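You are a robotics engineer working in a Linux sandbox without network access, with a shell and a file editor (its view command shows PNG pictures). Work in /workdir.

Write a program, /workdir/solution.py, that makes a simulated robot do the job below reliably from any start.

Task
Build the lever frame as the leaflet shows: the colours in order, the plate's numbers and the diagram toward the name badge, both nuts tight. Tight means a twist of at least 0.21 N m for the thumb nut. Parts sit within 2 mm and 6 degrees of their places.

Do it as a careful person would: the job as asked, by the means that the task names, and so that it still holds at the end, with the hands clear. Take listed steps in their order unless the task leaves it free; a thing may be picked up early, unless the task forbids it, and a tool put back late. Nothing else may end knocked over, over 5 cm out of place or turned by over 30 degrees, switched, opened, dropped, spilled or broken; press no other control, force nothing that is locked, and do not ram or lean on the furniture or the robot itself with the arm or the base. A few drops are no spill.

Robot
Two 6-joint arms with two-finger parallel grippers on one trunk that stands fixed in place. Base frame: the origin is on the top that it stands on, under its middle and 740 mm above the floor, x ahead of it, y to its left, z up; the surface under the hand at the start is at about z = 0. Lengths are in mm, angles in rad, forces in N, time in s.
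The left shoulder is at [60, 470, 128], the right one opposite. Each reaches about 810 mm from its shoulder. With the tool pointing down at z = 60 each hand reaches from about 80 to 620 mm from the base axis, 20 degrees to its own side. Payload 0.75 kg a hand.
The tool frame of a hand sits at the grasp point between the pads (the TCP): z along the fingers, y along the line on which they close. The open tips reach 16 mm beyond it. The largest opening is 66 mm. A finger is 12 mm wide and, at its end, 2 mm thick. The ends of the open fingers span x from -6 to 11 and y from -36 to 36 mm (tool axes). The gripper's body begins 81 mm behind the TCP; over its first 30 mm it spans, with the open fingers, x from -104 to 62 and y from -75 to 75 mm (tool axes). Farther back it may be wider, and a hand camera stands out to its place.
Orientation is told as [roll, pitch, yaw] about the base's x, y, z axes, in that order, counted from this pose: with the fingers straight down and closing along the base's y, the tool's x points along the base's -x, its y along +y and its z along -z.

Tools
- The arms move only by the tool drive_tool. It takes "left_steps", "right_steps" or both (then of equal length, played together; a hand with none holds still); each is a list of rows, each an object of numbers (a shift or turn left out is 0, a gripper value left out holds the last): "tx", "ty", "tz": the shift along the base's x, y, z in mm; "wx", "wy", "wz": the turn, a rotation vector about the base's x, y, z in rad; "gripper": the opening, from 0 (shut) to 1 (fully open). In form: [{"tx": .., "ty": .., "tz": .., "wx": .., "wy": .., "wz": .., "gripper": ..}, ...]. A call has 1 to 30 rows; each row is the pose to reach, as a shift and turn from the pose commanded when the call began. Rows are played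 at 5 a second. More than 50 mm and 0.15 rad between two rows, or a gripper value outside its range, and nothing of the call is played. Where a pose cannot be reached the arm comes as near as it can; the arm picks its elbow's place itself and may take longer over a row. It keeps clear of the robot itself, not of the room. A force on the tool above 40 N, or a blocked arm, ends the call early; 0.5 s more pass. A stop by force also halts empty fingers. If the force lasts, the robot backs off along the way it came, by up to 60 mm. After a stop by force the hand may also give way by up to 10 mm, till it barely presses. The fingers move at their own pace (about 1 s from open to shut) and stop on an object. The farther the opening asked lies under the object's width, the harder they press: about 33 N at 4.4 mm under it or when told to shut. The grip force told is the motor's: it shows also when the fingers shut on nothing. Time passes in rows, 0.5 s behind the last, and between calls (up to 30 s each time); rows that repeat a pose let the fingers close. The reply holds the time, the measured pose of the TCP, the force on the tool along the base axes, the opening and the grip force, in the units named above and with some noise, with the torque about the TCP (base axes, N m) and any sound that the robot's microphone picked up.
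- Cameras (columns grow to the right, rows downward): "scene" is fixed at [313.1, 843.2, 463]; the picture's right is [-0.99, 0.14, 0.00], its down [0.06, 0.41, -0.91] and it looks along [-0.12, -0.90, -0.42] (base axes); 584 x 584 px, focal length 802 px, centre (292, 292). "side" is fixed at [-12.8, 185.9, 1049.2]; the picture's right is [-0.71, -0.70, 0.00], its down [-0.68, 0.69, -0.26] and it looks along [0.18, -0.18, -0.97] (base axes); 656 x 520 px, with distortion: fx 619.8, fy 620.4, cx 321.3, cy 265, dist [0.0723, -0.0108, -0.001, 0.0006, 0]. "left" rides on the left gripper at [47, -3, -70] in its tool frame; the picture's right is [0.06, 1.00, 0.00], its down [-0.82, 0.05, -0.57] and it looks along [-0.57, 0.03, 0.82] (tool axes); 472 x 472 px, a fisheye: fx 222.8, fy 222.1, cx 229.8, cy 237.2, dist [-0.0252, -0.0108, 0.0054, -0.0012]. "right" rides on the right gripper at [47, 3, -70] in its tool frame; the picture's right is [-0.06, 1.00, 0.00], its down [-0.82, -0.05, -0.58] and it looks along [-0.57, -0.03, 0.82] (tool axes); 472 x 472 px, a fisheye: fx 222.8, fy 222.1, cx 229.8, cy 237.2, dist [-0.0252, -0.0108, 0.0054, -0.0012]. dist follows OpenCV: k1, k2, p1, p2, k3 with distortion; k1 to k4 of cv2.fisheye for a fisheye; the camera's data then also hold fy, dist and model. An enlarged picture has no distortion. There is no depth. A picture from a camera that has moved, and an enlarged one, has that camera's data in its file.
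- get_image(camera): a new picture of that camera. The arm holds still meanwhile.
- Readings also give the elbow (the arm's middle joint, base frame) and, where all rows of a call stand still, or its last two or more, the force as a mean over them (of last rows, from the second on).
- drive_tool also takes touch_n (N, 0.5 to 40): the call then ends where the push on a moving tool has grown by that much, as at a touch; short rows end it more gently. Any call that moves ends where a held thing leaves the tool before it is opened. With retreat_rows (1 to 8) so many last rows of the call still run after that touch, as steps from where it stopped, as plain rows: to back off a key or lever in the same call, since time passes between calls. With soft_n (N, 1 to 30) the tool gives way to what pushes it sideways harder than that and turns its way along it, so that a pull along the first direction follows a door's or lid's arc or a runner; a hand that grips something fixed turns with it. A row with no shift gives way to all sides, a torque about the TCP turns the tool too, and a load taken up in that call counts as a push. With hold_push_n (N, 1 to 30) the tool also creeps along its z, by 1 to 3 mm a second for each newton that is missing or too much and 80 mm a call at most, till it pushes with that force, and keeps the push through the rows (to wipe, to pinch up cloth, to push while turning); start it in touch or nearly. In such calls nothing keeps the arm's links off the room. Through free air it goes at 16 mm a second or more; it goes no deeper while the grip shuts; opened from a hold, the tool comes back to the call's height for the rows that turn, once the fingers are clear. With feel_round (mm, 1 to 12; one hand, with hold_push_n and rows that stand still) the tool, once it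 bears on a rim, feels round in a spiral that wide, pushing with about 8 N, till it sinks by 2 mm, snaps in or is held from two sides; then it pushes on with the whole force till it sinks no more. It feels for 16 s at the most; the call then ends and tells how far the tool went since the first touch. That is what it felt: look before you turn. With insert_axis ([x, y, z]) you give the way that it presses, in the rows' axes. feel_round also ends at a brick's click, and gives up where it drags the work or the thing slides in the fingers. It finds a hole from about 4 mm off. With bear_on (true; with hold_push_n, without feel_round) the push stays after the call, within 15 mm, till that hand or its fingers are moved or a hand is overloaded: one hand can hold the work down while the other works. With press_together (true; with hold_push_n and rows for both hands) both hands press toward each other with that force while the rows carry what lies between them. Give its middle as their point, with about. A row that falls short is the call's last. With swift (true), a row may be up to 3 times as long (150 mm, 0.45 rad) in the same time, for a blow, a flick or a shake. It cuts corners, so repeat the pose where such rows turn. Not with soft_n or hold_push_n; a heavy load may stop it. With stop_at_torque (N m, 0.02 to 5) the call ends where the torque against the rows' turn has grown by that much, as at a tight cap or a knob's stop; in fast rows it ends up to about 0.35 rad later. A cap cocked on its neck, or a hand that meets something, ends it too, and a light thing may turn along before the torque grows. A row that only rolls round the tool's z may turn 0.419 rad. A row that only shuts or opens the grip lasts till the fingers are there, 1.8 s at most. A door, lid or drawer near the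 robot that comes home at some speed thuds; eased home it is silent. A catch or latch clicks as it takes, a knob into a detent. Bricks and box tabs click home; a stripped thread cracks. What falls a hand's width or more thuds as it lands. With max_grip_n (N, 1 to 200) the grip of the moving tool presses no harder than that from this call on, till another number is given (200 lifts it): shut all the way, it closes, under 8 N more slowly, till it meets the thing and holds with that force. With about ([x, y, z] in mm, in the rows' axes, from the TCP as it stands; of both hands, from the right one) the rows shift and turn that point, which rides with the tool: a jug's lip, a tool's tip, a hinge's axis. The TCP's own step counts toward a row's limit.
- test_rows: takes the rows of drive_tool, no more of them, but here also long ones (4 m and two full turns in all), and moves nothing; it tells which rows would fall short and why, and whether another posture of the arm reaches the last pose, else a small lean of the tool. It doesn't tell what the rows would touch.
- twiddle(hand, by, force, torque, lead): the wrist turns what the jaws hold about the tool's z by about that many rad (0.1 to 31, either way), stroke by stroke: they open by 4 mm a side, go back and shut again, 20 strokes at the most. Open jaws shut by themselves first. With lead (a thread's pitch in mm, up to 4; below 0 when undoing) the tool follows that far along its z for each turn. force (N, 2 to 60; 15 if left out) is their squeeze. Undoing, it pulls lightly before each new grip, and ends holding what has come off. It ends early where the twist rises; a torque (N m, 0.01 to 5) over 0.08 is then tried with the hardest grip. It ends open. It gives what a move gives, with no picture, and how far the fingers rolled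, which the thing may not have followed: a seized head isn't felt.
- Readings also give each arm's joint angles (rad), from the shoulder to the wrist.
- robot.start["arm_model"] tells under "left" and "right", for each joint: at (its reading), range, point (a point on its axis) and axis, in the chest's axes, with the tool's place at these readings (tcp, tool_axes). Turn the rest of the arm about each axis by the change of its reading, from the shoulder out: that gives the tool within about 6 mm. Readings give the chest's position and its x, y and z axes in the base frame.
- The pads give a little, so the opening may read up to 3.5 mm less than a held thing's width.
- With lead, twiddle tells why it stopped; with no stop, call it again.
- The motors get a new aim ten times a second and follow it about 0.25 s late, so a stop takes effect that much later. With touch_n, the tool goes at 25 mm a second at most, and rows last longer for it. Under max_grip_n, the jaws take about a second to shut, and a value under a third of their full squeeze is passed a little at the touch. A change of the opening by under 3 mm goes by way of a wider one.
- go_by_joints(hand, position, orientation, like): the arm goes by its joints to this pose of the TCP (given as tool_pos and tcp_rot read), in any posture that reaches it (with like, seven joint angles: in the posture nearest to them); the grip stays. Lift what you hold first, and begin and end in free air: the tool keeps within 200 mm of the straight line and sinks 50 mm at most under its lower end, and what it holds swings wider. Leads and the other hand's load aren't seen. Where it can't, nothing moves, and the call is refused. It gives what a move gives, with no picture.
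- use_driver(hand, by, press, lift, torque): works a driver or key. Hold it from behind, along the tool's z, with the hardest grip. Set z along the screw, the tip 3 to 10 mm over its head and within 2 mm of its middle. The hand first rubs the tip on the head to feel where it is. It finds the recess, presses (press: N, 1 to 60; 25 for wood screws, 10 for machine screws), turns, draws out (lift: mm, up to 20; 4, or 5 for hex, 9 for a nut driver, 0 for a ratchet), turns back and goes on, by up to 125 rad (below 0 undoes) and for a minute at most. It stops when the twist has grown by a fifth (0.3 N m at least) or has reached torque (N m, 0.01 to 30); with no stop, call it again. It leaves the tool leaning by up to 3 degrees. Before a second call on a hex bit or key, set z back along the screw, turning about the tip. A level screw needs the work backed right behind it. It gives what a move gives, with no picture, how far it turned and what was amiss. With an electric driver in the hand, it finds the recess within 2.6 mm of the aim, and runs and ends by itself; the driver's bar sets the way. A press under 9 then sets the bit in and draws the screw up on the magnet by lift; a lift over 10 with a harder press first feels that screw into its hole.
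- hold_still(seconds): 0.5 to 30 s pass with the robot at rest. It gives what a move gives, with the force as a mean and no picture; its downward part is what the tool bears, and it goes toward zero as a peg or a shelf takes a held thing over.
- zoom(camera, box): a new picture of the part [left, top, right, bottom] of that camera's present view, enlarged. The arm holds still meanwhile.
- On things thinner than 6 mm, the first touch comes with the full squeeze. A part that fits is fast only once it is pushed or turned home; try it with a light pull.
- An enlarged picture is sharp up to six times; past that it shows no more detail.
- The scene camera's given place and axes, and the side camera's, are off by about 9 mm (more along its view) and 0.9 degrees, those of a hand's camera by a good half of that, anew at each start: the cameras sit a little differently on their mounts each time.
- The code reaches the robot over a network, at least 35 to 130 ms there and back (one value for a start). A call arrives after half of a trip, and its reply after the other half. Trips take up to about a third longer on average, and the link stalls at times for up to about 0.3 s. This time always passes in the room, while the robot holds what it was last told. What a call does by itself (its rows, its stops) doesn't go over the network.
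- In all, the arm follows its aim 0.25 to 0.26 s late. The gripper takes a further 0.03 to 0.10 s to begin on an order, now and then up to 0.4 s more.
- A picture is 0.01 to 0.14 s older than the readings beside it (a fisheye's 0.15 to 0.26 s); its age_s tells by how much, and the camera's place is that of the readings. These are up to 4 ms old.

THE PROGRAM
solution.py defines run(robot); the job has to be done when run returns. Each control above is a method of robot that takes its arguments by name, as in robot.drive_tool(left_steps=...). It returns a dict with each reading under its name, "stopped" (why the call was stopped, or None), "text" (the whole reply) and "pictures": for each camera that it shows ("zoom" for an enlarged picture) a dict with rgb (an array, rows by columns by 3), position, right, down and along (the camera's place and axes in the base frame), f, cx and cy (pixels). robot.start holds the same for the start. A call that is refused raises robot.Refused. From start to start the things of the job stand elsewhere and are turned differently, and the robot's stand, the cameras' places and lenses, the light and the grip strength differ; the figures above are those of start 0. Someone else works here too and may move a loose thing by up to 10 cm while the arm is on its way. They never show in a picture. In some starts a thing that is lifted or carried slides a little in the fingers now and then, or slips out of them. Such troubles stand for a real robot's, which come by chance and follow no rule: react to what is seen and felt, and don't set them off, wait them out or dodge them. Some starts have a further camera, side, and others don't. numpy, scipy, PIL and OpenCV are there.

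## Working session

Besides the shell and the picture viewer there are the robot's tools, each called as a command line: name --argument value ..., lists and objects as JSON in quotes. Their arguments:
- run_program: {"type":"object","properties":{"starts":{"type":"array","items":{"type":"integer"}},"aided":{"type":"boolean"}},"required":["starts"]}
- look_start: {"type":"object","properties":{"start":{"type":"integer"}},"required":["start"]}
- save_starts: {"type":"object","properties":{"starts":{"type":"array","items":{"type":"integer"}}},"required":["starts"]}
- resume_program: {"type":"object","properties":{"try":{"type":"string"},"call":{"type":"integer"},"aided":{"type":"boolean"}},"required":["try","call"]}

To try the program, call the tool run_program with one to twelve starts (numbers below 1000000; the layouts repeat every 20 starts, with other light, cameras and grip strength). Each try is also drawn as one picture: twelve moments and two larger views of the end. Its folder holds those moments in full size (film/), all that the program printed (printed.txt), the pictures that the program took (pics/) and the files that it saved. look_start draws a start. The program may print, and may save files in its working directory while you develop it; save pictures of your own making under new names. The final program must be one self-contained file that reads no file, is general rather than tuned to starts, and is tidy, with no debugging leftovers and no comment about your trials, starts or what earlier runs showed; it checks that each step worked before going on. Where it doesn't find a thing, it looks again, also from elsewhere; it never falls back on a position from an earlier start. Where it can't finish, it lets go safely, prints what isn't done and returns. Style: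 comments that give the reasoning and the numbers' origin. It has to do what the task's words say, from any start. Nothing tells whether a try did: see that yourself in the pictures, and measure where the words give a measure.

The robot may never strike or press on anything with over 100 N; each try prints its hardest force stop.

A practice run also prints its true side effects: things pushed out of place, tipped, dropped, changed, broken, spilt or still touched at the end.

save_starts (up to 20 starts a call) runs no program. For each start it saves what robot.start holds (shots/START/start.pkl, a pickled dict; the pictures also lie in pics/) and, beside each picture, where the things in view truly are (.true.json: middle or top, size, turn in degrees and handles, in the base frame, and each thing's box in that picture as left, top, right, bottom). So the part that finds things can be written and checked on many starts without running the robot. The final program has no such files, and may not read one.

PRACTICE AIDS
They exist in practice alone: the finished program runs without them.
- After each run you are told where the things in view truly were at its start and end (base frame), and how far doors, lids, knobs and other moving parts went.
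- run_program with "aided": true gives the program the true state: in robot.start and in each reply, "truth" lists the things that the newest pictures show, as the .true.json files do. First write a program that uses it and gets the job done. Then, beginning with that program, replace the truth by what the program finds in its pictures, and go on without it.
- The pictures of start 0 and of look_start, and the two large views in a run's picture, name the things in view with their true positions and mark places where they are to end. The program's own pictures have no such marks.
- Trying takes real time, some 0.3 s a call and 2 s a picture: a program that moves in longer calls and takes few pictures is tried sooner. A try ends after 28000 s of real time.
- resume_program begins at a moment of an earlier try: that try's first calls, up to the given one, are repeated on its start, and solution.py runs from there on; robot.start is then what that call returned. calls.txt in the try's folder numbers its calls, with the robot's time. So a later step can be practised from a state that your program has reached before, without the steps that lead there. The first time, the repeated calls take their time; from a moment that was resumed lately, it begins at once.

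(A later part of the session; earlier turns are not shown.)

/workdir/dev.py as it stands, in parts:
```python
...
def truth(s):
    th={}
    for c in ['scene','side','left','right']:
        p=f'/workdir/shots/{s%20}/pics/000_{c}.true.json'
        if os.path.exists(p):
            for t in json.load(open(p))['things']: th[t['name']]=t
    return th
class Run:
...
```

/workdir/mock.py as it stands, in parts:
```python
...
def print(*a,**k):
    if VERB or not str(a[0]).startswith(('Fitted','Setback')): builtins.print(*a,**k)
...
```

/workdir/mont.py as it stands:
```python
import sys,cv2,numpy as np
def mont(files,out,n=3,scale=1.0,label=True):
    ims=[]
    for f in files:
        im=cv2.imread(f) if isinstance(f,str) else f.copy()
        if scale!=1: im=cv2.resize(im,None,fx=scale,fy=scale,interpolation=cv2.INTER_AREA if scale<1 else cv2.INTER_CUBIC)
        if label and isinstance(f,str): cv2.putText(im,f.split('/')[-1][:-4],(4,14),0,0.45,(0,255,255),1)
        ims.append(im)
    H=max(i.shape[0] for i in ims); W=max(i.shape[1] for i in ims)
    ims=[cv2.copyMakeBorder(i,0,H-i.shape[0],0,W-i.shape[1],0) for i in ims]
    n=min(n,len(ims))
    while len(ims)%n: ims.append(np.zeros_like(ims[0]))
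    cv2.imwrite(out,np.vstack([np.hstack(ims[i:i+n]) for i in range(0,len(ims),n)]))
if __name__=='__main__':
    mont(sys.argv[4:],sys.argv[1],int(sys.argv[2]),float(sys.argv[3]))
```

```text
truly, at the end (base frame, mm): lever frame base middle [269.0, 44.0, 36.0], turned -75.0 degrees; yellow signal lever middle [233.0, 112.0, 79.0], turned -75.0 degrees; red signal lever middle [240.0, 82.0, 79.0], turned -75.0 degrees; blue signal lever middle [248.0, 54.0, 79.0], turned -75.0 degrees; black signal lever middle [255.0, 24.0, 79.0], turned -75.0 degrees; brown signal lever middle [263.0, -4.0, 79.0], turned -75.0 degrees; white signal lever middle [270.0, -33.0, 79.0], turned -75.0 degrees; slotted plate middle [164.0, 12.0, 12.0], turned -90.0 degrees; spacer pillar middle [221.0, 157.0, 35.0], turned -147.0 degrees; spacer pillar middle [283.0, -79.0, 35.0], turned 14.0 degrees; track diagram middle [375.0, -285.0, 60.0], turned -90.0 degrees; thumb nut middle [208.0, -325.0, 13.0], turned 90.0 degrees; thumb nut middle [208.0, -390.0, 13.0], turned 90.0 degrees; lever board middle [280.0, 330.0, 7.0], turned -90.0 degrees; fittings board middle [290.0, -285.0, 10.0], turned -90.0 degrees; lever frame leaflet middle [500.0, 51.0, 133.0], turned -90.0 degrees
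0.9 [-0. -0. -0. -0. -0. -0.] 49.5
[366 588s]  base 0.0 [ 0. -0. 0.2 0. 0. 0. ]
Setback: the base is not where it was
checkpoint trouble366 call 367 t 589.7
[367 590s] TROUBLE the base is not where it was ('thought', array([258., 41., 149., -0., 0., -76.]), 'true', [([255.0, 39.0, 151.0], -76.0, 0)], 'base', [([269.0, 44.0, 36.0], -75.0, 0)])
[370 594s] sight plate 0.88 [-0. 0. -0.1 -0. -0.1 -0. ] 49.5
Not done: the plate, the left nut, the right nut, the diagram
............................................................................................................................................................................................................................................................................................................................................................................................................................................................................................................................................................................................................................................................................................................................................................................................................................................................................................................................................................................................................................................................................................................................................................................................................................................................................................................................................................................................................................................................................................................................................................................................................................................................................................................................................................................................................................................................................................................................................................................................................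....................................................................
calls 377 time 608.0 real 1519

start 23: the program ran to its end; ended at 1235 s after 678 calls; force stops 0; side effects: none; picture: runs/028_start23/film.png
truly, at the start (base frame, mm): lever frame base middle [271.0, 60.0, 36.0], turned -98.0 degrees; yellow signal lever middle [324.0, 330.0, 67.0], turned -91.0 degrees; red signal lever middle [240.0, 388.0, 67.0], turned -91.0 degrees; blue signal lever middle [323.0, 274.0, 67.0], turned -91.0 degrees; black signal lever middle [238.0, 332.0, 67.0], turned -91.0 degrees; brown signal lever middle [326.0, 386.0, 67.0], turned -91.0 degrees; white signal lever middle [237.0, 276.0, 67.0], turned -91.0 degrees; slotted plate middle [281.0, -290.0, 21.0], turned -90.0 degrees; spacer pillar middle [202.0, -174.0, 23.0], turned -90.0 degrees; spacer pillar middle [201.0, -224.0, 23.0], turned -90.0 degrees; track diagram middle [371.0, -290.0, 60.0], turned -90.0 degrees; thumb nut middle [204.0, -329.0, 13.0], turned 90.0 degrees; thumb nut middle [204.0, -394.0, 13.0], turned 90.0 degrees; lever frame leaflet middle [497.0, 45.0, 133.0], turned -90.0 degrees; fittings board middle [286.0, -290.0, 10.0], turned -90.0 degrees; lever board middle [281.0, 331.0, 7.0], turned -91.0 degrees
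truly, at the end (base frame, mm): lever frame base middle [271.0, 60.0, 36.0], turned -98.0 degrees; yellow signal lever middle [263.0, 137.0, 79.0], turned -98.0 degrees; red signal lever middle [259.0, 107.0, 79.0], turned -98.0 degrees; blue signal lever middle [255.0, 77.0, 79.0], turned -98.0 degrees; black signal lever middle [251.0, 48.0, 79.0], turned -98.0 degrees; brown signal lever middle [247.0, 18.0, 79.0], turned -98.0 degrees; white signal lever middle [243.0, -12.0, 79.0], turned -98.0 degrees; slotted plate middle [253.0, 63.0, 55.0], turned -98.0 degrees; spacer pillar middle [270.0, 184.0, 35.0], turned -165.0 degrees; spacer pillar middle [236.0, -59.0, 35.0], turned -8.0 degrees; track diagram middle [315.0, 54.0, 72.0], turned -98.0 degrees; thumb nut middle [270.0, 183.0, 64.0], turned 38.0 degrees; thumb nut middle [236.0, -58.0, 64.0], turned 127.0 degrees; fittings board middle [286.0, -290.0, 10.0], turned -90.0 degrees; lever board middle [281.0, 331.0, 7.0], turned -91.0 degrees; lever frame leaflet middle [497.0, 45.0, 133.0], turned -90.0 degrees
 1.6 1.5 0.1 0.1 0. ]
[666 1216s] sight diagram 0.86 [ 0.6 -0.8 -0.4 -0.2 -0.1 -0.1] 3.9
[667 1216s]  base 0.79 [ 0.3 -0.6 -0.8 0. -0. 0. ]
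[671 1225s] sight diagram 0.88 [-0. -0.6 -0.2 -0.3 0.1 0.1] 3.9
[672 1225s]  base 0.8 [-0.3 0.1 0. -0. 0. -0.1]
[672 1225s] SEAT diagram [-0.7 -0.3 1.2 -0.3 0.4 0.1]
[676 1228s]  base 0.8 [ 0.1 -0. -0.2 0. -0. -0. ]
[676 1228s] CONFIRM diagram 0.93 [-0.6 -0.4 0.3 0.1 0.1 0. ] 0.4
Fitted: the diagram
The lever frame is built.
................................................................................................................................................................................................................................................................................................................................................................................................................................................................................................................................................................................................................................................................................................................................................................................................................................................................................................................................................................................................................................................................................................................................................................................................................................................................................................................................................................................................................................................................................................................................................................................................................................................................................................................................................................................................................................................................................................................................................................................................................................................................................
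calls 678 time 1235.4 real 2402

start 24: the program ran to its end; ended at 3587 s after 1124 calls; force stops 0; side effects: none; picture: runs/028_start24/film.png
truly, at the start (base frame, mm): lever frame base middle [271.0, 30.0, 36.0], turned -86.0 degrees; yellow signal lever middle [304.0, 323.0, 67.0], turned -75.0 degrees; red signal lever middle [206.0, 355.0, 67.0], turned -75.0 degrees; blue signal lever middle [318.0, 269.0, 67.0], turned -75.0 degrees; black signal lever middle [221.0, 301.0, 67.0], turned -75.0 degrees; brown signal lever middle [289.0, 377.0, 67.0], turned -75.0 degrees; white signal lever middle [235.0, 247.0, 67.0], turned -75.0 degrees; slotted plate middle [285.0, -285.0, 21.0], turned -90.0 degrees; spacer pillar middle [205.0, -170.0, 23.0], turned -90.0 degrees; spacer pillar middle [205.0, -220.0, 23.0], turned -90.0 degrees; track diagram middle [375.0, -285.0, 60.0], turned -90.0 degrees; thumb nut middle [208.0, -325.0, 13.0], turned 90.0 degrees; thumb nut middle [208.0, -390.0, 13.0], turned 90.0 degrees; lever frame leaflet middle [500.0, 50.0, 133.0], turned -90.0 degrees; fittings board middle [290.0, -285.0, 10.0], turned -90.0 degrees; lever board middle [262.0, 312.0, 7.0], turned -75.0 degrees
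truly, at the end (base frame, mm): lever frame base middle [271.0, 30.0, 36.0], turned -86.0 degrees; yellow signal lever middle [304.0, 323.0, 67.0], turned -75.0 degrees; red signal lever middle [206.0, 355.0, 67.0], turned -75.0 degrees; blue signal lever middle [318.0, 269.0, 67.0], turned -75.0 degrees; black signal lever middle [221.0, 301.0, 67.0], turned -75.0 degrees; brown signal lever middle [289.0, 377.0, 67.0], turned -75.0 degrees; white signal lever middle [235.0, 247.0, 67.0], turned -75.0 degrees; slotted plate middle [285.0, -285.0, 21.0], turned -90.0 degrees; spacer pillar middle [205.0, -170.0, 23.0], turned -90.0 degrees; spacer pillar middle [205.0, -220.0, 23.0], turned -90.0 degrees; track diagram middle [375.0, -285.0, 60.0], turned -90.0 degrees; thumb nut middle [208.0, -325.0, 13.0], turned 90.0 degrees; thumb nut middle [208.0, -390.0, 13.0], turned 90.0 degrees; lever board middle [262.0, 312.0, 7.0], turned -75.0 degrees; fittings board middle [290.0, -285.0, 10.0], turned -90.0 degrees; lever frame leaflet middle [500.0, 50.0, 133.0], turned -90.0 degrees
urned 0.46
[1122 3552s]  spot lever 1 0.6 67 -> 0.46 58 [ 349. -259. 24. -17. 135. -101.]
[1123 3552s]   turned 0.39
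[1123 3552s]  spot lever 1 0.64 45 -> 0.45 28 [ 335. -232. 47. 6. 129. -120.]
Setback: not found: red lever
[1123 3552s] TROUBLE not found: red lever 
Not done: the yellow lever, the red lever, the blue lever, the black lever, the brown lever, the white lever, the left pillar, the right pillar, the plate, the left nut, the right nut, the diagram
................................................................................................................................................................................................................................................................................................................................................................................................................................................................................................................................................................................................................................................................................................................................................................................................................................................................................................................................................................................................................................................................................................................................................................................................................................................................................................................................................................................................................................................................................................................................................................................................................................................................................................................................................................................................................................................................................................................................................................................................................................................................................
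calls 1124 time 3586.7 real 10541

start 25: the program ran to its end; ended at 1371 s after 742 calls; force stops 0; side effects: none; picture: runs/028_start25/film.png
truly, at the start (base frame, mm): lever frame base middle [293.0, 49.0, 36.0], turned -97.0 degrees; yellow signal lever middle [307.0, 328.0, 67.0], turned -84.0 degrees; red signal lever middle [216.0, 375.0, 67.0], turned -84.0 degrees; blue signal lever middle [313.0, 272.0, 67.0], turned -84.0 degrees; black signal lever middle [221.0, 320.0, 67.0], turned -84.0 degrees; brown signal lever middle [302.0, 384.0, 67.0], turned -84.0 degrees; white signal lever middle [227.0, 264.0, 67.0], turned -84.0 degrees; slotted plate middle [287.0, -285.0, 21.0], turned -89.0 degrees; spacer pillar middle [205.0, -172.0, 23.0], turned -89.0 degrees; spacer pillar middle [206.0, -222.0, 23.0], turned -89.0 degrees; track diagram middle [377.0, -284.0, 60.0], turned -89.0 degrees; thumb nut middle [211.0, -327.0, 13.0], turned 91.0 degrees; thumb nut middle [212.0, -392.0, 13.0], turned 91.0 degrees; lever frame leaflet middle [496.0, 54.0, 133.0], turned -89.0 degrees; fittings board middle [292.0, -285.0, 10.0], turned -89.0 degrees; lever board middle [264.0, 324.0, 7.0], turned -84.0 degrees
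truly, at the end (base frame, mm): lever frame base middle [293.0, 48.0, 36.0], turned -97.0 degrees; yellow signal lever middle [284.0, 125.0, 79.0], turned -97.0 degrees; red signal lever middle [280.0, 95.0, 79.0], turned 83.0 degrees; blue signal lever middle [276.0, 65.0, 79.0], turned -97.0 degrees; black signal lever middle [272.0, 35.0, 79.0], turned -97.0 degrees; brown signal lever middle [269.0, 6.0, 79.0], turned -97.0 degrees; white signal lever middle [265.0, -24.0, 79.0], turned -97.0 degrees; slotted plate middle [274.0, 51.0, 55.0], turned -97.0 degrees; spacer pillar middle [289.0, 172.0, 35.0], turned 16.0 degrees; spacer pillar middle [259.0, -70.0, 35.0], turned -6.0 degrees; track diagram middle [336.0, 43.0, 72.0], turned -97.0 degrees; thumb nut middle [290.0, 171.0, 64.0], turned -53.0 degrees; thumb nut middle [260.0, -71.0, 64.0], turned 175.0 degrees; fittings board middle [292.0, -285.0, 10.0], turned -89.0 degrees; lever board middle [264.0, 324.0, 7.0], turned -84.0 degrees; lever frame leaflet middle [497.0, 54.0, 133.0], turned -89.0 degrees
1. 0.6 1.2 0.1 -0. -0. ]
[723 1344s] sight diagram 0.85 [-0.3 -0.4 0.6 0.1 -0. 0.3] 3.9
[724 1344s]  base 0.81 [-0.1 0.2 -0.4 -0. -0. 0. ]
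[735 1360s] sight diagram 0.88 [ 0.3 -0.7 -0.6 -0.3 -0.3 0. ] 3.9
[736 1360s]  base 0.77 [-0.6 0.3 -0.3 0. 0. 0.1]
[736 1360s] SEAT diagram [-0.5 -0.6 0.6 -0.5 0.3 0.2]
[740 1364s]  base 0.75 [ 0.1 0. -0.1 0. 0. 0. ]
[740 1364s] CONFIRM diagram 0.89 [-0.4 -0.4 0.4 0.4 0.2 0. ] 0.7
Fitted: the diagram
The lever frame is built.
................................................................................................................................................................................................................................................................................................................................................................................................................................................................................................................................................................................................................................................................................................................................................................................................................................................................................................................................................................................................................................................................................................................................................................................................................................................................................................................................................................................................................................................................................................................................................................................................................................................................................................................................................................................................................................................................................................................................................................................................................................................................................
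calls 742 time 1371.2 real 3049

start 26: the program ran to its end; ended at 1653 s after 850 calls; force stops 0; side effects: none; picture: runs/028_start26/film.png
truly, at the start (base frame, mm): lever frame base middle [261.0, 29.0, 36.0], turned -91.0 degrees; yellow signal lever middle [310.0, 324.0, 67.0], turned -88.0 degrees; red signal lever middle [222.0, 377.0, 67.0], turned -88.0 degrees; blue signal lever middle [312.0, 268.0, 67.0], turned -88.0 degrees; black signal lever middle [224.0, 321.0, 67.0], turned -88.0 degrees; brown signal lever middle [308.0, 380.0, 67.0], turned -88.0 degrees; white signal lever middle [226.0, 265.0, 67.0], turned -88.0 degrees; slotted plate middle [285.0, -285.0, 21.0], turned -90.0 degrees; spacer pillar middle [205.0, -170.0, 23.0], turned -90.0 degrees; spacer pillar middle [205.0, -220.0, 23.0], turned -90.0 degrees; track diagram middle [375.0, -285.0, 60.0], turned -90.0 degrees; thumb nut middle [208.0, -325.0, 13.0], turned 90.0 degrees; thumb nut middle [208.0, -390.0, 13.0], turned 90.0 degrees; lever frame leaflet middle [500.0, 50.0, 133.0], turned -90.0 degrees; fittings board middle [290.0, -285.0, 10.0], turned -90.0 degrees; lever board middle [267.0, 322.0, 7.0], turned -88.0 degrees
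truly, at the end (base frame, mm): lever frame base middle [261.0, 30.0, 36.0], turned -91.0 degrees; yellow signal lever middle [245.0, 105.0, 79.0], turned -91.0 degrees; red signal lever middle [244.0, 75.0, 79.0], turned -91.0 degrees; blue signal lever middle [244.0, 45.0, 79.0], turned -91.0 degrees; black signal lever middle [243.0, 15.0, 79.0], turned -91.0 degrees; brown signal lever middle [243.0, -15.0, 79.0], turned -91.0 degrees; white signal lever middle [242.0, -45.0, 79.0], turned -91.0 degrees; slotted plate middle [244.0, 30.0, 55.0], turned -91.0 degrees; spacer pillar middle [246.0, 152.0, 35.0], turned 178.0 degrees; spacer pillar middle [241.0, -91.0, 35.0], turned -4.0 degrees; track diagram middle [305.0, 29.0, 72.0], turned -91.0 degrees; thumb nut middle [246.0, 152.0, 64.0], turned -43.0 degrees; thumb nut middle [241.0, -92.0, 64.0], turned 109.0 degrees; fittings board middle [290.0, -285.0, 10.0], turned -90.0 degrees; lever board middle [267.0, 322.0, 7.0], turned -88.0 degrees; lever frame leaflet middle [500.0, 50.0, 133.0], turned -90.0 degrees
83 [-0.7 -0.6 -0.3 -0.1 -0. -0.1]
[835 1629s] sight diagram 0.88 [ 0.1 0.2 -0.1 0.2 -0.1 0.1] 4.2
[836 1629s]  base 0.81 [ 0. 0. 0.1 -0. 0. -0. ]
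[843 1641s] sight diagram 0.86 [-1.8 -0.3 0.4 -0.1 1. 0. ] 4.2
[844 1641s]  base 0.8 [-0.5 0.1 -0.5 0. -0. 0.1]
[844 1641s] SEAT diagram [-0.1 -0.6 1.9 -0.5 1.3 0.3]
[848 1645s]  base 0.8 [ 0. 0.1 -0. 0. -0. 0. ]
[848 1645s] CONFIRM diagram 0.9 [-0. -0.3 0. 0.2 0.3 0. ] 0.4
Fitted: the diagram
The lever frame is built.
................................................................................................................................................................................................................................................................................................................................................................................................................................................................................................................................................................................................................................................................................................................................................................................................................................................................................................................................................................................................................................................................................................................................................................................................................................................................................................................................................................................................................................................................................................................................................................................................................................................................................................................................................................................................................................................................................................................................................................................................................................................................................
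calls 850 time 1652.8 real 3140

start 27: the program ran to its end; ended at 486 s after 180 calls; force stops 0; side effects: none; picture: runs/028_start27/film.png
truly, at the start (base frame, mm): lever frame base middle [285.0, 51.0, 36.0], turned -76.0 degrees; yellow signal lever middle [323.0, 330.0, 67.0], turned -90.0 degrees; red signal lever middle [237.0, 386.0, 67.0], turned -90.0 degrees; blue signal lever middle [323.0, 274.0, 67.0], turned -90.0 degrees; black signal lever middle [237.0, 330.0, 67.0], turned -90.0 degrees; brown signal lever middle [323.0, 386.0, 67.0], turned -90.0 degrees; white signal lever middle [237.0, 274.0, 67.0], turned -90.0 degrees; slotted plate middle [288.0, -291.0, 21.0], turned -89.0 degrees; spacer pillar middle [206.0, -177.0, 23.0], turned -89.0 degrees; spacer pillar middle [207.0, -227.0, 23.0], turned -89.0 degrees; track diagram middle [378.0, -290.0, 60.0], turned -89.0 degrees; thumb nut middle [212.0, -332.0, 13.0], turned 91.0 degrees; thumb nut middle [212.0, -397.0, 13.0], turned 91.0 degrees; lever frame leaflet middle [498.0, 47.0, 133.0], turned -89.0 degrees; fittings board middle [293.0, -291.0, 10.0], turned -89.0 degrees; lever board middle [280.0, 330.0, 7.0], turned -90.0 degrees
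truly, at the end (base frame, mm): lever frame base middle [285.0, 51.0, 36.0], turned -76.0 degrees; yellow signal lever middle [163.0, 14.0, 61.0], turned -90.0 degrees; red signal lever middle [237.0, 386.0, 67.0], turned -90.0 degrees; blue signal lever middle [323.0, 274.0, 67.0], turned -90.0 degrees; black signal lever middle [237.0, 330.0, 67.0], turned -90.0 degrees; brown signal lever middle [323.0, 386.0, 67.0], turned -90.0 degrees; white signal lever middle [237.0, 274.0, 67.0], turned -90.0 degrees; slotted plate middle [288.0, -291.0, 21.0], turned -89.0 degrees; spacer pillar middle [206.0, -177.0, 23.0], turned -89.0 degrees; spacer pillar middle [207.0, -227.0, 23.0], turned -89.0 degrees; track diagram middle [378.0, -290.0, 60.0], turned -89.0 degrees; thumb nut middle [212.0, -332.0, 13.0], turned 91.0 degrees; thumb nut middle [212.0, -397.0, 13.0], turned 91.0 degrees; fittings board middle [293.0, -291.0, 10.0], turned -89.0 degrees; lever board middle [280.0, 330.0, 7.0], turned -90.0 degrees; lever frame leaflet middle [498.0, 47.0, 133.0], turned -89.0 degrees
E the left hand finds no free way ('thought', array([327., 330., 111., 1., -1., -90.]), 'true', [([327.0, 329.0, 161.0], -90.0, 2)], 'base', [([285.0, 51.0, 36.0], -76.0, 0)])
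[174 475s]  wide 0.53 0.9
[174 475s] sight yellow lever 0.9 [ -0.1 0.3 -11.9 0.6 -0.2 0.1] 4.9
Not done: the yellow lever, the red lever, the blue lever, the black lever, the brown lever, the white lever, the left pillar, the right pillar, the plate, the left nut, the right nut, the diagram
................................................................................................................................................................................................................................................................................................................................................................................................................................................................................................................................................................................................................................................................................................................................................................................................................................................................................................................................................................................................................................................................................................................................................................................................................................................................................................................................................................................................................................................................................................................................................................................................................................................................................................................................................................................................................................................................................................................................................................................................................................................................................
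calls 180 time 486.1 real 2210

start 28: the program ran to its end; ended at 1129 s after 630 calls; force stops 0; side effects: none; picture: runs/028_start28/film.png
truly, at the start (base frame, mm): lever frame base middle [288.0, 46.0, 36.0], turned -99.0 degrees; yellow signal lever middle [308.0, 335.0, 67.0], turned -88.0 degrees; red signal lever middle [220.0, 388.0, 67.0], turned -88.0 degrees; blue signal lever middle [309.0, 279.0, 67.0], turned -88.0 degrees; black signal lever middle [222.0, 332.0, 67.0], turned -88.0 degrees; brown signal lever middle [306.0, 391.0, 67.0], turned -88.0 degrees; white signal lever middle [223.0, 276.0, 67.0], turned -88.0 degrees; slotted plate middle [282.0, -278.0, 21.0], turned -91.0 degrees; spacer pillar middle [205.0, -161.0, 23.0], turned -91.0 degrees; spacer pillar middle [204.0, -211.0, 23.0], turned -91.0 degrees; track diagram middle [372.0, -281.0, 60.0], turned -91.0 degrees; thumb nut middle [204.0, -317.0, 13.0], turned 89.0 degrees; thumb nut middle [203.0, -382.0, 13.0], turned 89.0 degrees; lever frame leaflet middle [506.0, 52.0, 133.0], turned -91.0 degrees; fittings board middle [287.0, -279.0, 10.0], turned -91.0 degrees; lever board middle [265.0, 333.0, 7.0], turned -88.0 degrees
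truly, at the end (base frame, mm): lever frame base middle [289.0, 46.0, 36.0], turned -99.0 degrees; yellow signal lever middle [283.0, 123.0, 79.0], turned -99.0 degrees; red signal lever middle [279.0, 93.0, 79.0], turned -99.0 degrees; blue signal lever middle [273.0, 64.0, 79.0], turned -99.0 degrees; black signal lever middle [268.0, 34.0, 79.0], turned -99.0 degrees; brown signal lever middle [264.0, 4.0, 79.0], turned -99.0 degrees; white signal lever middle [259.0, -25.0, 79.0], turned -99.0 degrees; slotted plate middle [271.0, 49.0, 55.0], turned -99.0 degrees; spacer pillar middle [290.0, 169.0, 35.0], turned 14.0 degrees; spacer pillar middle [251.0, -72.0, 35.0], turned -10.0 degrees; track diagram middle [332.0, 39.0, 72.0], turned -99.0 degrees; thumb nut middle [291.0, 169.0, 64.0], turned 173.0 degrees; thumb nut middle [251.0, -72.0, 64.0], turned 126.0 degrees; lever board middle [265.0, 333.0, 7.0], turned -88.0 degrees; fittings board middle [287.0, -279.0, 10.0], turned -91.0 degrees; lever frame leaflet middle [506.0, 51.0, 133.0], turned -91.0 degrees
0.7 1.2 0. -0.1 0.5]
[618 1110s] sight diagram 0.86 [ 0.6 -0.2 -0.2 -0.3 -0.1 -0.1] 4.0
[619 1110s]  base 0.81 [ 0. 0. -0. 0. 0. 0.1]
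[623 1119s] sight diagram 0.84 [ 0.4 -0. -0.3 -0.2 0. -0.2] 4.0
[624 1119s]  base 0.76 [-0.4 0.1 -0.1 -0.1 -0. -0.1]
[624 1119s] SEAT diagram [ 0.1 -0.8 2.9 -0.3 0.5 0.1]
[628 1123s]  base 0.78 [ 0.1 0.1 -0.1 0. -0. 0. ]
[628 1123s] CONFIRM diagram 0.9 [ 0.1 -0.7 0.5 -0.1 -0.3 0. ] 0.9
Fitted: the diagram
The lever frame is built.
................................................................................................................................................................................................................................................................................................................................................................................................................................................................................................................................................................................................................................................................................................................................................................................................................................................................................................................................................................................................................................................................................................................................................................................................................................................................................................................................................................................................................................................................................................................................................................................................................................................................................................................................................................................................................................................................................................................................................................................................................................................................................
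calls 630 time 1129.5 real 2241

start 29: the program ran to its end; ended at 2242 s after 1078 calls; force stops 0; side effects: none; picture: runs/028_start29/film.png
truly, at the start (base frame, mm): lever frame base middle [287.0, 40.0, 36.0], turned -96.0 degrees; yellow signal lever middle [305.0, 335.0, 67.0], turned -89.0 degrees; red signal lever middle [217.0, 389.0, 67.0], turned -89.0 degrees; blue signal lever middle [306.0, 279.0, 67.0], turned -89.0 degrees; black signal lever middle [219.0, 333.0, 67.0], turned -89.0 degrees; brown signal lever middle [303.0, 391.0, 67.0], turned -89.0 degrees; white signal lever middle [220.0, 277.0, 67.0], turned -89.0 degrees; slotted plate middle [293.0, -285.0, 21.0], turned -87.0 degrees; spacer pillar middle [208.0, -174.0, 23.0], turned -87.0 degrees; spacer pillar middle [210.0, -224.0, 23.0], turned -87.0 degrees; track diagram middle [383.0, -281.0, 60.0], turned -87.0 degrees; thumb nut middle [217.0, -328.0, 13.0], turned 93.0 degrees; thumb nut middle [220.0, -393.0, 13.0], turned 93.0 degrees; lever frame leaflet middle [493.0, 59.0, 133.0], turned -87.0 degrees; fittings board middle [298.0, -285.0, 10.0], turned -87.0 degrees; lever board middle [262.0, 334.0, 7.0], turned -89.0 degrees
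truly, at the end (base frame, mm): lever frame base middle [286.0, 39.0, 36.0], turned -96.0 degrees; yellow signal lever middle [266.0, 26.0, 79.0], turned 84.0 degrees; red signal lever middle [273.0, 86.0, 79.0], turned -96.0 degrees; blue signal lever middle [270.0, 56.0, 79.0], turned -96.0 degrees; black signal lever middle [263.0, -4.0, 79.0], turned 84.0 degrees; brown signal lever middle [303.0, 391.0, 67.0], turned -89.0 degrees; white signal lever middle [260.0, -33.0, 79.0], turned -96.0 degrees; slotted plate middle [269.0, 42.0, 55.0], turned -96.0 degrees; spacer pillar middle [281.0, 162.0, 35.0], turned -164.0 degrees; spacer pillar middle [254.0, -80.0, 35.0], turned -4.0 degrees; track diagram middle [330.0, 34.0, 72.0], turned -96.0 degrees; thumb nut middle [282.0, 162.0, 64.0], turned 16.0 degrees; thumb nut middle [255.0, -80.0, 64.0], turned 145.0 degrees; fittings board middle [298.0, -285.0, 10.0], turned -87.0 degrees; lever board middle [262.0, 334.0, 7.0], turned -89.0 degrees; lever frame leaflet middle [493.0, 59.0, 133.0], turned -87.0 degrees
7 2. 0.2 -0.2 0.2]
[1062 2218s] sight diagram 0.87 [ 1. 0.3 0.2 0.1 0. -0. ] 3.9
[1063 2218s]  base 0.82 [0.2 0.1 0.1 0. 0. 0. ]
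[1071 2231s] sight diagram 0.82 [ 0.2 -0. -0.2 -0.2 -0. -0. ] 3.9
[1072 2231s]  base 0.77 [-0.4 0.4 -0.4 -0.1 -0.1 -0.1]
[1072 2231s] SEAT diagram [-0.3 -0.5 0.7 -0.3 0.2 0.1]
[1076 2235s]  base 0.79 [ 0.1 -0. 0. 0. 0. -0. ]
[1076 2235s] CONFIRM diagram 0.87 [-0.2 -0.3 0.2 0. -0.1 0. ] 0.3
Fitted: the diagram
The lever frame is built.
................................................................................................................................................................................................................................................................................................................................................................................................................................................................................................................................................................................................................................................................................................................................................................................................................................................................................................................................................................................................................................................................................................................................................................................................................................................................................................................................................................................................................................................................................................................................................................................................................................................................................................................................................................................................................................................................................................................................................................................................................................................................................
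calls 1078 time 2242.0 real 4434

start 30: the program ran to its end; ended at 682 s after 413 calls; force stops 0; side effects: none; picture: runs/028_start30/film.png
truly, at the start (base frame, mm): lever frame base middle [276.0, 55.0, 36.0], turned -92.0 degrees; yellow signal lever middle [308.0, 321.0, 67.0], turned -97.0 degrees; red signal lever middle [230.0, 387.0, 67.0], turned -97.0 degrees; blue signal lever middle [301.0, 265.0, 67.0], turned -97.0 degrees; black signal lever middle [223.0, 332.0, 67.0], turned -97.0 degrees; brown signal lever middle [315.0, 376.0, 67.0], turned -97.0 degrees; white signal lever middle [216.0, 276.0, 67.0], turned -97.0 degrees; slotted plate middle [286.0, -278.0, 21.0], turned -91.0 degrees; spacer pillar middle [208.0, -162.0, 23.0], turned -91.0 degrees; spacer pillar middle [207.0, -212.0, 23.0], turned -91.0 degrees; track diagram middle [376.0, -280.0, 60.0], turned -91.0 degrees; thumb nut middle [209.0, -317.0, 13.0], turned 89.0 degrees; thumb nut middle [208.0, -382.0, 13.0], turned 89.0 degrees; lever frame leaflet middle [506.0, 54.0, 133.0], turned -91.0 degrees; fittings board middle [291.0, -278.0, 10.0], turned -91.0 degrees; lever board middle [266.0, 326.0, 7.0], turned -97.0 degrees
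truly, at the end (base frame, mm): lever frame base middle [276.0, 55.0, 36.0], turned -92.0 degrees; yellow signal lever middle [257.0, 41.0, 79.0], turned -92.0 degrees; red signal lever middle [260.0, 101.0, 79.0], turned -92.0 degrees; blue signal lever middle [259.0, 70.0, 79.0], turned -92.0 degrees; black signal lever middle [257.0, 11.0, 79.0], turned -92.0 degrees; brown signal lever middle [315.0, 376.0, 67.0], turned -97.0 degrees; white signal lever middle [255.0, -19.0, 79.0], turned -92.0 degrees; slotted plate middle [156.0, -51.0, 6.0], turned -90.0 degrees; spacer pillar middle [262.0, 178.0, 35.0], turned 176.0 degrees; spacer pillar middle [254.0, -66.0, 35.0], turned -3.0 degrees; track diagram middle [376.0, -280.0, 60.0], turned -91.0 degrees; thumb nut middle [209.0, -317.0, 13.0], turned 89.0 degrees; thumb nut middle [208.0, -382.0, 13.0], turned 89.0 degrees; lever board middle [266.0, 326.0, 7.0], turned -97.0 degrees; fittings board middle [291.0, -278.0, 10.0], turned -91.0 degrees; lever frame leaflet middle [506.0, 54.0, 133.0], turned -91.0 degrees
 [ 0. 0. -0.1 -0. -0. -0. ] 49.4
[402 664s]  base 0.0 [ 0. 0. 0.4 -0. 0. -0. ]
Setback: the base is not where it was
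checkpoint trouble402 call 403 t 665.7
[403 666s] TROUBLE the base is not where it was ('thought', array([257., 52., 149., -0., 0., -92.]), 'true', [([262.0, 54.0, 151.0], -92.0, 1)], 'base', [([276.0, 55.0, 36.0], -92.0, 0)])
[406 670s] sight plate 0.84 [-0. 0. -0.1 -0.1 -0.1 -0. ] 49.4
Not done: the plate, the left nut, the right nut, the diagram
................................................................................................................................................................................................................................................................................................................................................................................................................................................................................................................................................................................................................................................................................................................................................................................................................................................................................................................................................................................................................................................................................................................................................................................................................................................................................................................................................................................................................................................................................................................................................................................................................................................................................................................................................................................................................................................................................................................................................................................................................................................................................
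calls 413 time 682.0 real 2178

start 31: the program ran to its end; ended at 251 s after 150 calls; force stops 0; side effects: lev blue is still touched; picture: runs/028_start31/film.png
truly, at the start (base frame, mm): lever frame base middle [300.0, 46.0, 36.0], turned -89.0 degrees; yellow signal lever middle [323.0, 330.0, 67.0], turned -90.0 degrees; red signal lever middle [237.0, 386.0, 67.0], turned -90.0 degrees; blue signal lever middle [323.0, 274.0, 67.0], turned -90.0 degrees; black signal lever middle [237.0, 330.0, 67.0], turned -90.0 degrees; brown signal lever middle [323.0, 386.0, 67.0], turned -90.0 degrees; white signal lever middle [237.0, 274.0, 67.0], turned -90.0 degrees; slotted plate middle [289.0, -284.0, 21.0], turned -91.0 degrees; spacer pillar middle [210.0, -168.0, 23.0], turned -91.0 degrees; spacer pillar middle [209.0, -218.0, 23.0], turned -91.0 degrees; track diagram middle [379.0, -285.0, 60.0], turned -91.0 degrees; thumb nut middle [211.0, -323.0, 13.0], turned 89.0 degrees; thumb nut middle [211.0, -388.0, 13.0], turned 89.0 degrees; lever frame leaflet middle [507.0, 49.0, 133.0], turned -91.0 degrees; fittings board middle [294.0, -284.0, 10.0], turned -91.0 degrees; lever board middle [280.0, 330.0, 7.0], turned -90.0 degrees
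truly, at the end (base frame, mm): lever frame base middle [300.0, 46.0, 36.0], turned -89.0 degrees; yellow signal lever middle [280.0, 120.0, 79.0], turned -89.0 degrees; red signal lever middle [280.0, 90.0, 79.0], turned -89.0 degrees; blue signal lever middle [281.0, 314.0, 214.0], turned 2.0 degrees; black signal lever middle [237.0, 330.0, 67.0], turned -90.0 degrees; brown signal lever middle [323.0, 386.0, 67.0], turned -90.0 degrees; white signal lever middle [237.0, 274.0, 67.0], turned -90.0 degrees; slotted plate middle [289.0, -284.0, 21.0], turned -91.0 degrees; spacer pillar middle [210.0, -168.0, 23.0], turned -91.0 degrees; spacer pillar middle [209.0, -218.0, 23.0], turned -91.0 degrees; track diagram middle [379.0, -285.0, 60.0], turned -91.0 degrees; thumb nut middle [211.0, -323.0, 13.0], turned 89.0 degrees; thumb nut middle [211.0, -388.0, 13.0], turned 89.0 degrees; lever board middle [280.0, 330.0, 7.0], turned -90.0 degrees; fittings board middle [294.0, -284.0, 10.0], turned -91.0 degrees; lever frame leaflet middle [507.0, 49.0, 133.0], turned -91.0 degrees
 down
[149 244s] TROUBLE there is no room to put the blue lever down 
Setback: there is no room to put the blue lever down
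[149 244s] TROUBLE there is no room to put the blue lever down 
Setback: there is no room to put the blue lever down
[149 244s] TROUBLE there is no room to put the blue lever down 
Not done: the blue lever, the black lever, the brown lever, the white lever, the left pillar, the right pillar, the plate, the left nut, the right nut, the diagram
................................................................................................................................................................................................................................................................................................................................................................................................................................................................................................................................................................................................................................................................................................................................................................................................................................................................................................................................................................................................................................................................................................................................................................................................................................................................................................................................................................................................................................................................................................................................................................................................................................................................................................................................................................................................................................................................................................................................................................................................................................................................................
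calls 150 time 250.6 real 1020
```

```bash
cd /workdir; for d in runs/028_*; do echo "== $d $(tail -1 $d/printed.txt)"; grep -h "TROUBLE\|Not done\|is built\|Error" $d/printed.txt | cut -c1-230; done
```

```text
== runs/028_start20 calls 980 time 2065.7 real 3504
[640 1278s] TROUBLE the nut does not get tight ('thought', array([242., 155., 59., 0., -0., -85.]), 'true', [([240.0, 153.0, 64.0], -63.0, 0), ([208.0, -390.0, 13.0], 90.0, 0)], 'base', [([269.0, 33.0, 36.0], -85.0, 0)])
The lever frame is built.
== runs/028_start21 calls 177 time 478.2 real 2243
[153 413s] TROUBLE the left hand finds no free way ('thought', array([303., 335., 38., -0., 0., -83.]), 'true', [([308.0, 338.0, 83.0], -83.0, 0), ([308.0, 337.0, 101.0], -83.0, 0)], 'base', [([297.0, 57.0, 36.0], -77.0, 0)])
[157 427s] TROUBLE the left hand finds no free way ('thought', array([306., 332., 108., 0., -1., -83.]), 'true', [([311.0, 335.0, 171.0], -84.0, 1)], 'base', [([297.0, 57.0, 36.0], -77.0, 0)])
[160 436s] TROUBLE the left hand finds no free way ('thought', array([307., 331., 111., 0., -1., -84.]), 'true', [([311.0, 335.0, 172.0], -84.0, 1)], 'base', [([297.0, 57.0, 36.0], -77.0, 0)])
[163 445s] TROUBLE the left hand finds no free way ('thought', array([307., 331., 111., 0., -1., -83.]), 'true', [([311.0, 335.0, 173.0], -84.0, 1)], 'base', [([297.0, 57.0, 36.0], -77.0, 0)])
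[166 454s] TROUBLE the left hand finds no free way ('thought', array([308., 331., 112., 0., -1., -84.]), 'true', [([311.0, 335.0, 173.0], -84.0, 1)], 'base', [([297.0, 57.0, 36.0], -77.0, 0)])
[169 463s] TROUBLE the left hand finds no free way ('thought', array([308., 331., 113., 0., -1., -84.]), 'true', [([311.0, 335.0, 173.0], -84.0, 1)], 'base', [([297.0, 57.0, 36.0], -77.0, 0)])
Not done: the yellow lever, the red lever, the blue lever, the black lever, the brown lever, the white lever, the left pillar, the right pillar, the plate, the left nut, the right nut, the diagram
== runs/028_start22 calls 377 time 608.0 real 1519
[296 460s] TROUBLE the base is not where it was ('thought', array([258., 43., 148., 0., 0., -76.]), 'true', [([254.0, 41.0, 150.0], -76.0, 0)], 'base', [([269.0, 44.0, 36.0], -75.0, 0)])
[311 488s] TROUBLE the base is not where it was ('thought', array([259., 41., 148., -0., 0., -76.]), 'true', [([256.0, 39.0, 150.0], -76.0, 0)], 'base', [([269.0, 44.0, 36.0], -75.0, 0)])
[325 514s] TROUBLE the base is not where it was ('thought', array([260., 40., 148., -0., 0., -76.]), 'true', [([257.0, 38.0, 150.0], -76.0, 0)], 'base', [([269.0, 44.0, 36.0], -75.0, 0)])
[339 538s] TROUBLE the base is not where it was ('thought', array([258., 41., 147., -0., 0., -76.]), 'true', [([255.0, 40.0, 149.0], -76.0, 0)], 'base', [([269.0, 44.0, 36.0], -75.0, 0)])
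[353 564s] TROUBLE the base is not where it was ('thought', array([257., 40., 148., -0., 0., -76.]), 'true', [([254.0, 39.0, 150.0], -75.0, 1)], 'base', [([269.0, 44.0, 36.0], -75.0, 0)])
[367 590s] TROUBLE the base is not where it was ('thought', array([258., 41., 149., -0., 0., -76.]), 'true', [([255.0, 39.0, 151.0], -76.0, 0)], 'base', [([269.0, 44.0, 36.0], -75.0, 0)])
Not done: the plate, the left nut, the right nut, the diagram
== runs/028_start23 calls 678 time 1235.4 real 2402
[289 448s] TROUBLE the nut is not where it was ('thought', array([ 215., -329., 6., 0., 0., 15.]), 'true', [([264.0, -325.0, 13.0], 86.0, 0), ([204.0, -394.0, 13.0], 90.0, 0)], 'base', [([271.0, 60.0, 36.0], -98.0, 0)])
The lever frame is built.
== runs/028_start24 calls 1124 time 3586.7 real 10541
[213 626s] TROUBLE not found: red lever 
[396 1216s] TROUBLE not found: red lever 
[577 1804s] TROUBLE not found: red lever 
[760 2383s] TROUBLE not found: red lever 
[942 2968s] TROUBLE not found: red lever 
[1123 3552s] TROUBLE not found: red lever 
Not done: the yellow lever, the red lever, the blue lever, the black lever, the brown lever, the white lever, the left pillar, the right pillar, the plate, the left nut, the right nut, the diagram
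== runs/028_start25 calls 742 time 1371.2 real 3049
The lever frame is built.
== runs/028_start26 calls 850 time 1652.8 real 3140
The lever frame is built.
== runs/028_start27 calls 180 time 486.1 real 2210
[156 420s] TROUBLE the left hand finds no free way ('thought', array([322., 332., 38., 0., -0., -90.]), 'true', [([322.0, 330.0, 71.0], -90.0, 0), ([324.0, 330.0, 91.0], -90.0, 1)], 'base', [([285.0, 51.0, 36.0], -76.0, 0)])
[160 434s] TROUBLE the left hand finds no free way ('thought', array([326., 331., 106., 0., -1., -90.]), 'true', [([327.0, 329.0, 158.0], -90.0, 1)], 'base', [([285.0, 51.0, 36.0], -76.0, 0)])
[163 443s] TROUBLE the left hand finds no free way ('thought', array([327., 331., 109., 0., -1., -90.]), 'true', [([328.0, 329.0, 159.0], -90.0, 1)], 'base', [([285.0, 51.0, 36.0], -76.0, 0)])
[166 452s] TROUBLE the left hand finds no free way ('thought', array([327., 331., 110., 1., -1., -90.]), 'true', [([327.0, 329.0, 160.0], -90.0, 2)], 'base', [([285.0, 51.0, 36.0], -76.0, 0)])
[169 461s] TROUBLE the left hand finds no free way ('thought', array([327., 330., 111., 0., -1., -90.]), 'true', [([328.0, 329.0, 161.0], -90.0, 2)], 'base', [([285.0, 51.0, 36.0], -76.0, 0)])
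[172 470s] TROUBLE the left hand finds no free way ('thought', array([327., 330., 111., 1., -1., -90.]), 'true', [([327.0, 329.0, 161.0], -90.0, 2)], 'base', [([285.0, 51.0, 36.0], -76.0, 0)])
Not done: the yellow lever, the red lever, the blue lever, the black lever, the brown lever, the white lever, the left pillar, the right pillar, the plate, the left nut, the right nut, the diagram
== runs/028_start28 calls 630 time 1129.5 real 2241
The lever frame is built.
== runs/028_start29 calls 1078 time 2242.0 real 4434
[329 619s] TROUBLE the pillar is not where it was ('thought', array([ 203., -225., 2., 0., 0., 0.]), 'true', [([280.0, 163.0, 35.0], -163.0, 0), ([210.0, -224.0, 23.0], -87.0, 0)], 'base', [([287.0, 40.0, 36.0], -96.0, 0)])
[949 1994s] TROUBLE the nut does not get tight ('thought', array([251., -82., 58., 0., 0., 84.]), 'true', [([282.0, 163.0, 64.0], 16.0, 0), ([256.0, -79.0, 64.0], 149.0, 0)], 'base', [([287.0, 40.0, 36.0], -96.0, 0)])
The lever frame is built.
== runs/028_start30 calls 413 time 682.0 real 2178
[332 543s] TROUBLE the base is not where it was ('thought', array([258., 55., 150., 1., 1., -93.]), 'true', [([263.0, 57.0, 152.0], -92.0, 0)], 'base', [([276.0, 55.0, 36.0], -92.0, 0)])
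[347 569s] TROUBLE the base is not where it was ('thought', array([256., 52., 148., -1., -0., -93.]), 'true', [([261.0, 54.0, 150.0], -93.0, 1)], 'base', [([276.0, 55.0, 36.0], -92.0, 0)])
[361 593s] TROUBLE the base is not where it was ('thought', array([258., 53., 149., -0., 0., -92.]), 'true', [([262.0, 54.0, 151.0], -92.0, 0), ([263.0, 55.0, 151.0], -92.0, 0)], 'base', [([276.0, 55.0, 36.0], -92.0, 0)])
[375 618s] TROUBLE the base is not where it was ('thought', array([256., 53., 149., -0., -0., -92.]), 'true', [([261.0, 55.0, 151.0], -92.0, 1)], 'base', [([276.0, 55.0, 36.0], -92.0, 0)])
[389 642s] TROUBLE the base is not where it was ('thought', array([256., 51., 149., -0., -0., -92.]), 'true', [([261.0, 53.0, 151.0], -92.0, 1)], 'base', [([276.0, 55.0, 36.0], -92.0, 0)])
[403 666s] TROUBLE the base is not where it was ('thought', array([257., 52., 149., -0., 0., -92.]), 'true', [([262.0, 54.0, 151.0], -92.0, 1)], 'base', [([276.0, 55.0, 36.0], -92.0, 0)])
Not done: the plate, the left nut, the right nut, the diagram
== runs/028_start31 calls 150 time 250.6 real 1020
[106 165s] TROUBLE the left arm: stopped in row 10 (left hand): the held thing left the tool; the commanded pose is now the measured one ('thought', array([201., 112., 70., -1., -3., -89.]), 'true', [([323.0, 275.0, 86.0], -90.0, 
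[136 224s] TROUBLE there is no room to put the blue lever down ('thought', array([195., 250., 40., 3., -89., 3.]), 'true', [([133.0, 247.0, 26.0], -115.0, 90), ([131.0, 246.0, 42.0], -173.0, 90)], 'base', [([300.0, 46.0, 36.0], -8
[140 232s] TROUBLE there is no room to put the blue lever down ('thought', array([196., 246., 192., 2., -89., 3.]), 'true', [([133.0, 242.0, 193.0], 154.0, 90)], 'base', [([300.0, 46.0, 36.0], -89.0, 0)])
[143 236s] TROUBLE there is no room to put the blue lever down ('thought', array([196., 245., 192., 2., -89., 3.]), 'true', [([133.0, 242.0, 194.0], 141.0, 90)], 'base', [([300.0, 46.0, 36.0], -89.0, 0)])
[146 240s] TROUBLE there is no room to put the blue lever down ('thought', array([196., 245., 193., 2., -89., 3.]), 'true', [([133.0, 242.0, 194.0], 133.0, 90)], 'base', [([300.0, 46.0, 36.0], -89.0, 0)])
[149 244s] TROUBLE there is no room to put the blue lever down ('thought', array([196., 245., 194., 2., -89., 3.]), 'true', [([133.0, 242.0, 194.0], 130.0, 90), ([133.0, 242.0, 195.0], 128.0, 90)], 'base', [([300.0, 46.0, 36.0], -
[149 244s] TROUBLE there is no room to put the blue lever down 
[149 244s] TROUBLE there is no room to put the blue lever down 
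[149 244s] TROUBLE there is no room to put the blue lever down 
[149 244s] TROUBLE there is no room to put the blue lever down 
[149 244s] TROUBLE there is no room to put the blue lever down 
[149 244s] TROUBLE there is no room to put the blue lever down 
Not done: the blue lever, the black lever, the brown lever, the white lever, the left pillar, the right pillar, the plate, the left nut, the right nut, the diagram
```

```bash
cd /workdir
python3 - <<'E'
import re,glob
from dev import *
for s in range(20,32):
    tr=truth(s); L=open(f'runs/028_start{s}/printed.txt').read().split('STEP')[0].splitlines()
    out=[]
    for l in L:
        m=re.match(r'\[(\d+) \d+s\] FOUND (\w+) lever \[(.*)\]',l)
        if m:
            v=np.array(m[3].split(),float); near=min((k for k in tr if 'signal' in k),key=lambda k:np.linalg.norm(v[:2]-tr[k]['centre'][:2])); d=np.linalg.norm(v[:2]-tr[near]['centre'][:2])
            ok=near.startswith(m[2]) and d<15 and abs(v[5]-tr[near]['yaw'])<10
            out.append(f"{m[1]}:{m[2]}"+('' if ok else f" !{near.split()[0]} d{d:.0f} {np.round(v)}"))
    print(s,' | '.join(out))
E
```

```text
20 36:black | 36:blue | 36:red | 36:brown | 36:yellow | 36:white
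21 36:blue | 36:brown !black d5 [218. 324.  11.   0.   0. -83.] | 36:white | 36:yellow | 36:red | 126:black !white d152 [260. 123.  -0.   0.   0. -77.]
22 36:black | 36:blue | 36:brown | 36:red | 36:white | 36:yellow
23 36:black | 36:red | 36:yellow | 36:white | 36:brown | 36:blue
24 36:brown !red d2 [206. 353.  11.   0.   0. -75.] | 36:blue | 36:black | 36:yellow | 36:white
25 36:blue | 36:white | 36:brown | 36:yellow | 36:red !red d5 [221. 376.  10.   0.   0.  96.] | 63:black
26 36:red | 36:black | 36:white | 36:blue | 36:yellow | 36:brown
27 36:brown !black d2 [235. 331.   6.   0.   0. -90.] | 36:blue | 36:white | 36:red | 36:yellow | 125:black !white d155 [252. 120.  -0.   0.   0. -75.]
28 36:black | 36:blue | 36:yellow | 36:white | 36:red | 36:brown
29 36:blue | 36:brown !black d5 [216. 329.  12.   0.   0.  91.] | 36:yellow | 36:red | 36:white | 91:black !blue d173 [275. 109.  29.  10.  -2.  80.]
30 36:blue | 36:yellow | 36:red | 36:brown !black d3 [220. 330.  14.   0.   0. -97.] | 42:white | 75:black !blue d134 [258. 138.   6.   0.   0. -92.]
31 36:red | 36:black | 36:white | 36:yellow | 36:brown | 36:blue
```

```bash
cd /workdir && python3 - <<'E'
from dev import *
ims=[]
for s in (21,24,27,29,30,25):
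    r=Run(f'028_start{s}')
    n=min(v[0]['call'] for f in r.fits if f['shape']=='LEVER' for v in f['views'])
    im=cv2.imread(r.file[n]); im=cv2.resize(im[40:330,80:400],None,fx=1.6,fy=1.6,interpolation=cv2.INTER_CUBIC); cv2.putText(im,f'{s}:{n}',(4,16),0,.6,(0,255,255),2); ims.append(im)
mont(ims,'v/a.png',3)
E
grep -h "spot lever" runs/028_start{21,27,29,30}/printed.txt | awk '$8>0.6' | wc -l; for s in 21 27 29 30; do grep -B12 "FOUND black" runs/028_start$s/printed.txt | grep "spot" | awk '$10>0.55' | cut -c1-120; done
```

```text
0
[119 330s]  spot lever 1 0.73 80 -> 0.76 79 [292. 391. 7. 3. 1. 96.]
[120 330s]  spot lever 1 0.75 64 -> 0.78 64 [190. 404. 0. -4. -8. 96.]
[121 330s]  spot lever 1 0.69 62 -> 0.73 67 [200. 405. 1. 0. 3. -83.]
[124 369s]  spot lever 0 0.9 47 -> 0.82 46 [260. 123. -1. 0. -0. -77.]
[125 369s]  spot lever 0 0.9 46 -> 0.89 54 [273. 65. -1. 0. -0. -77.]
[126 369s]  spot lever 0 0.87 45 -> 0.86 46 [286. 8. -0. 0. -0. -77.]
[118 334s]  spot lever 1 0.72 59 -> 0.81 56 [200. 393. 18. -15. 16. 178.]
[119 334s]  spot lever 1 0.61 46 -> 0.57 40 [ 303. 236. 22. 121. 34. -121.]
[120 334s]  spot lever 1 0.6 41 -> 0.49 32 [ 304. 231. 34. 123. 21. -106.]
[123 373s]  spot lever 0 0.93 46 -> 0.86 47 [274. 35. 0. 0. -0. -75.]
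[124 373s]  spot lever 0 0.91 47 -> 0.8 47 [252. 120. -0. 0. -0. -75.]
[125 373s]  spot lever 0 0.9 47 -> 0.88 54 [266. 63. -1. 0. -0. -75.]
[86 225s]  spot lever 1 0.89 81 -> 0.95 80 [301. 333. 5. 1. 2. -89.]
[87 225s]  spot lever 1 0.93 76 -> 0.96 66 [301. 332. 7. 1. 2. -89.]
[88 225s]  spot lever 1 0.8 85 -> 0.68 78 [277. 108. 28. 5. 7. -97.]
[89 225s]  spot lever 1 0.86 67 -> 0.63 67 [273. 75. 20. 1. 5. -98.]
[90 225s]  spot lever 1 0.87 63 -> 0.78 53 [299. 390. 6. 3. 5. -88.]
[91 225s]  spot lever 1 0.79 72 -> 0.65 66 [275. 109. 29. 10. -2. 80.]
[68 149s]  spot lever 1 0.86 76 -> 0.71 50 [274. 242. 8. 3. -1. -97.]
[69 149s]  spot lever 1 0.86 74 -> 0.95 79 [295. 264. 8. -1. 0. -97.]
[70 149s]  spot lever 1 0.83 74 -> 0.86 79 [311. 378. 7. 4. 3. -97.]
[73 186s]  spot lever 0 0.84 65 -> 0.95 74 [311. 375. 9. 0. 0. -97.]
[74 186s]  spot lever 0 0.74 50 -> 0.62 49 [258. 138. 6. -0. -0. -92.]
[75 186s]  spot lever 0 0.67 36 -> 0.56 26 [300. 303. 9. -0. -0. -97.]
```

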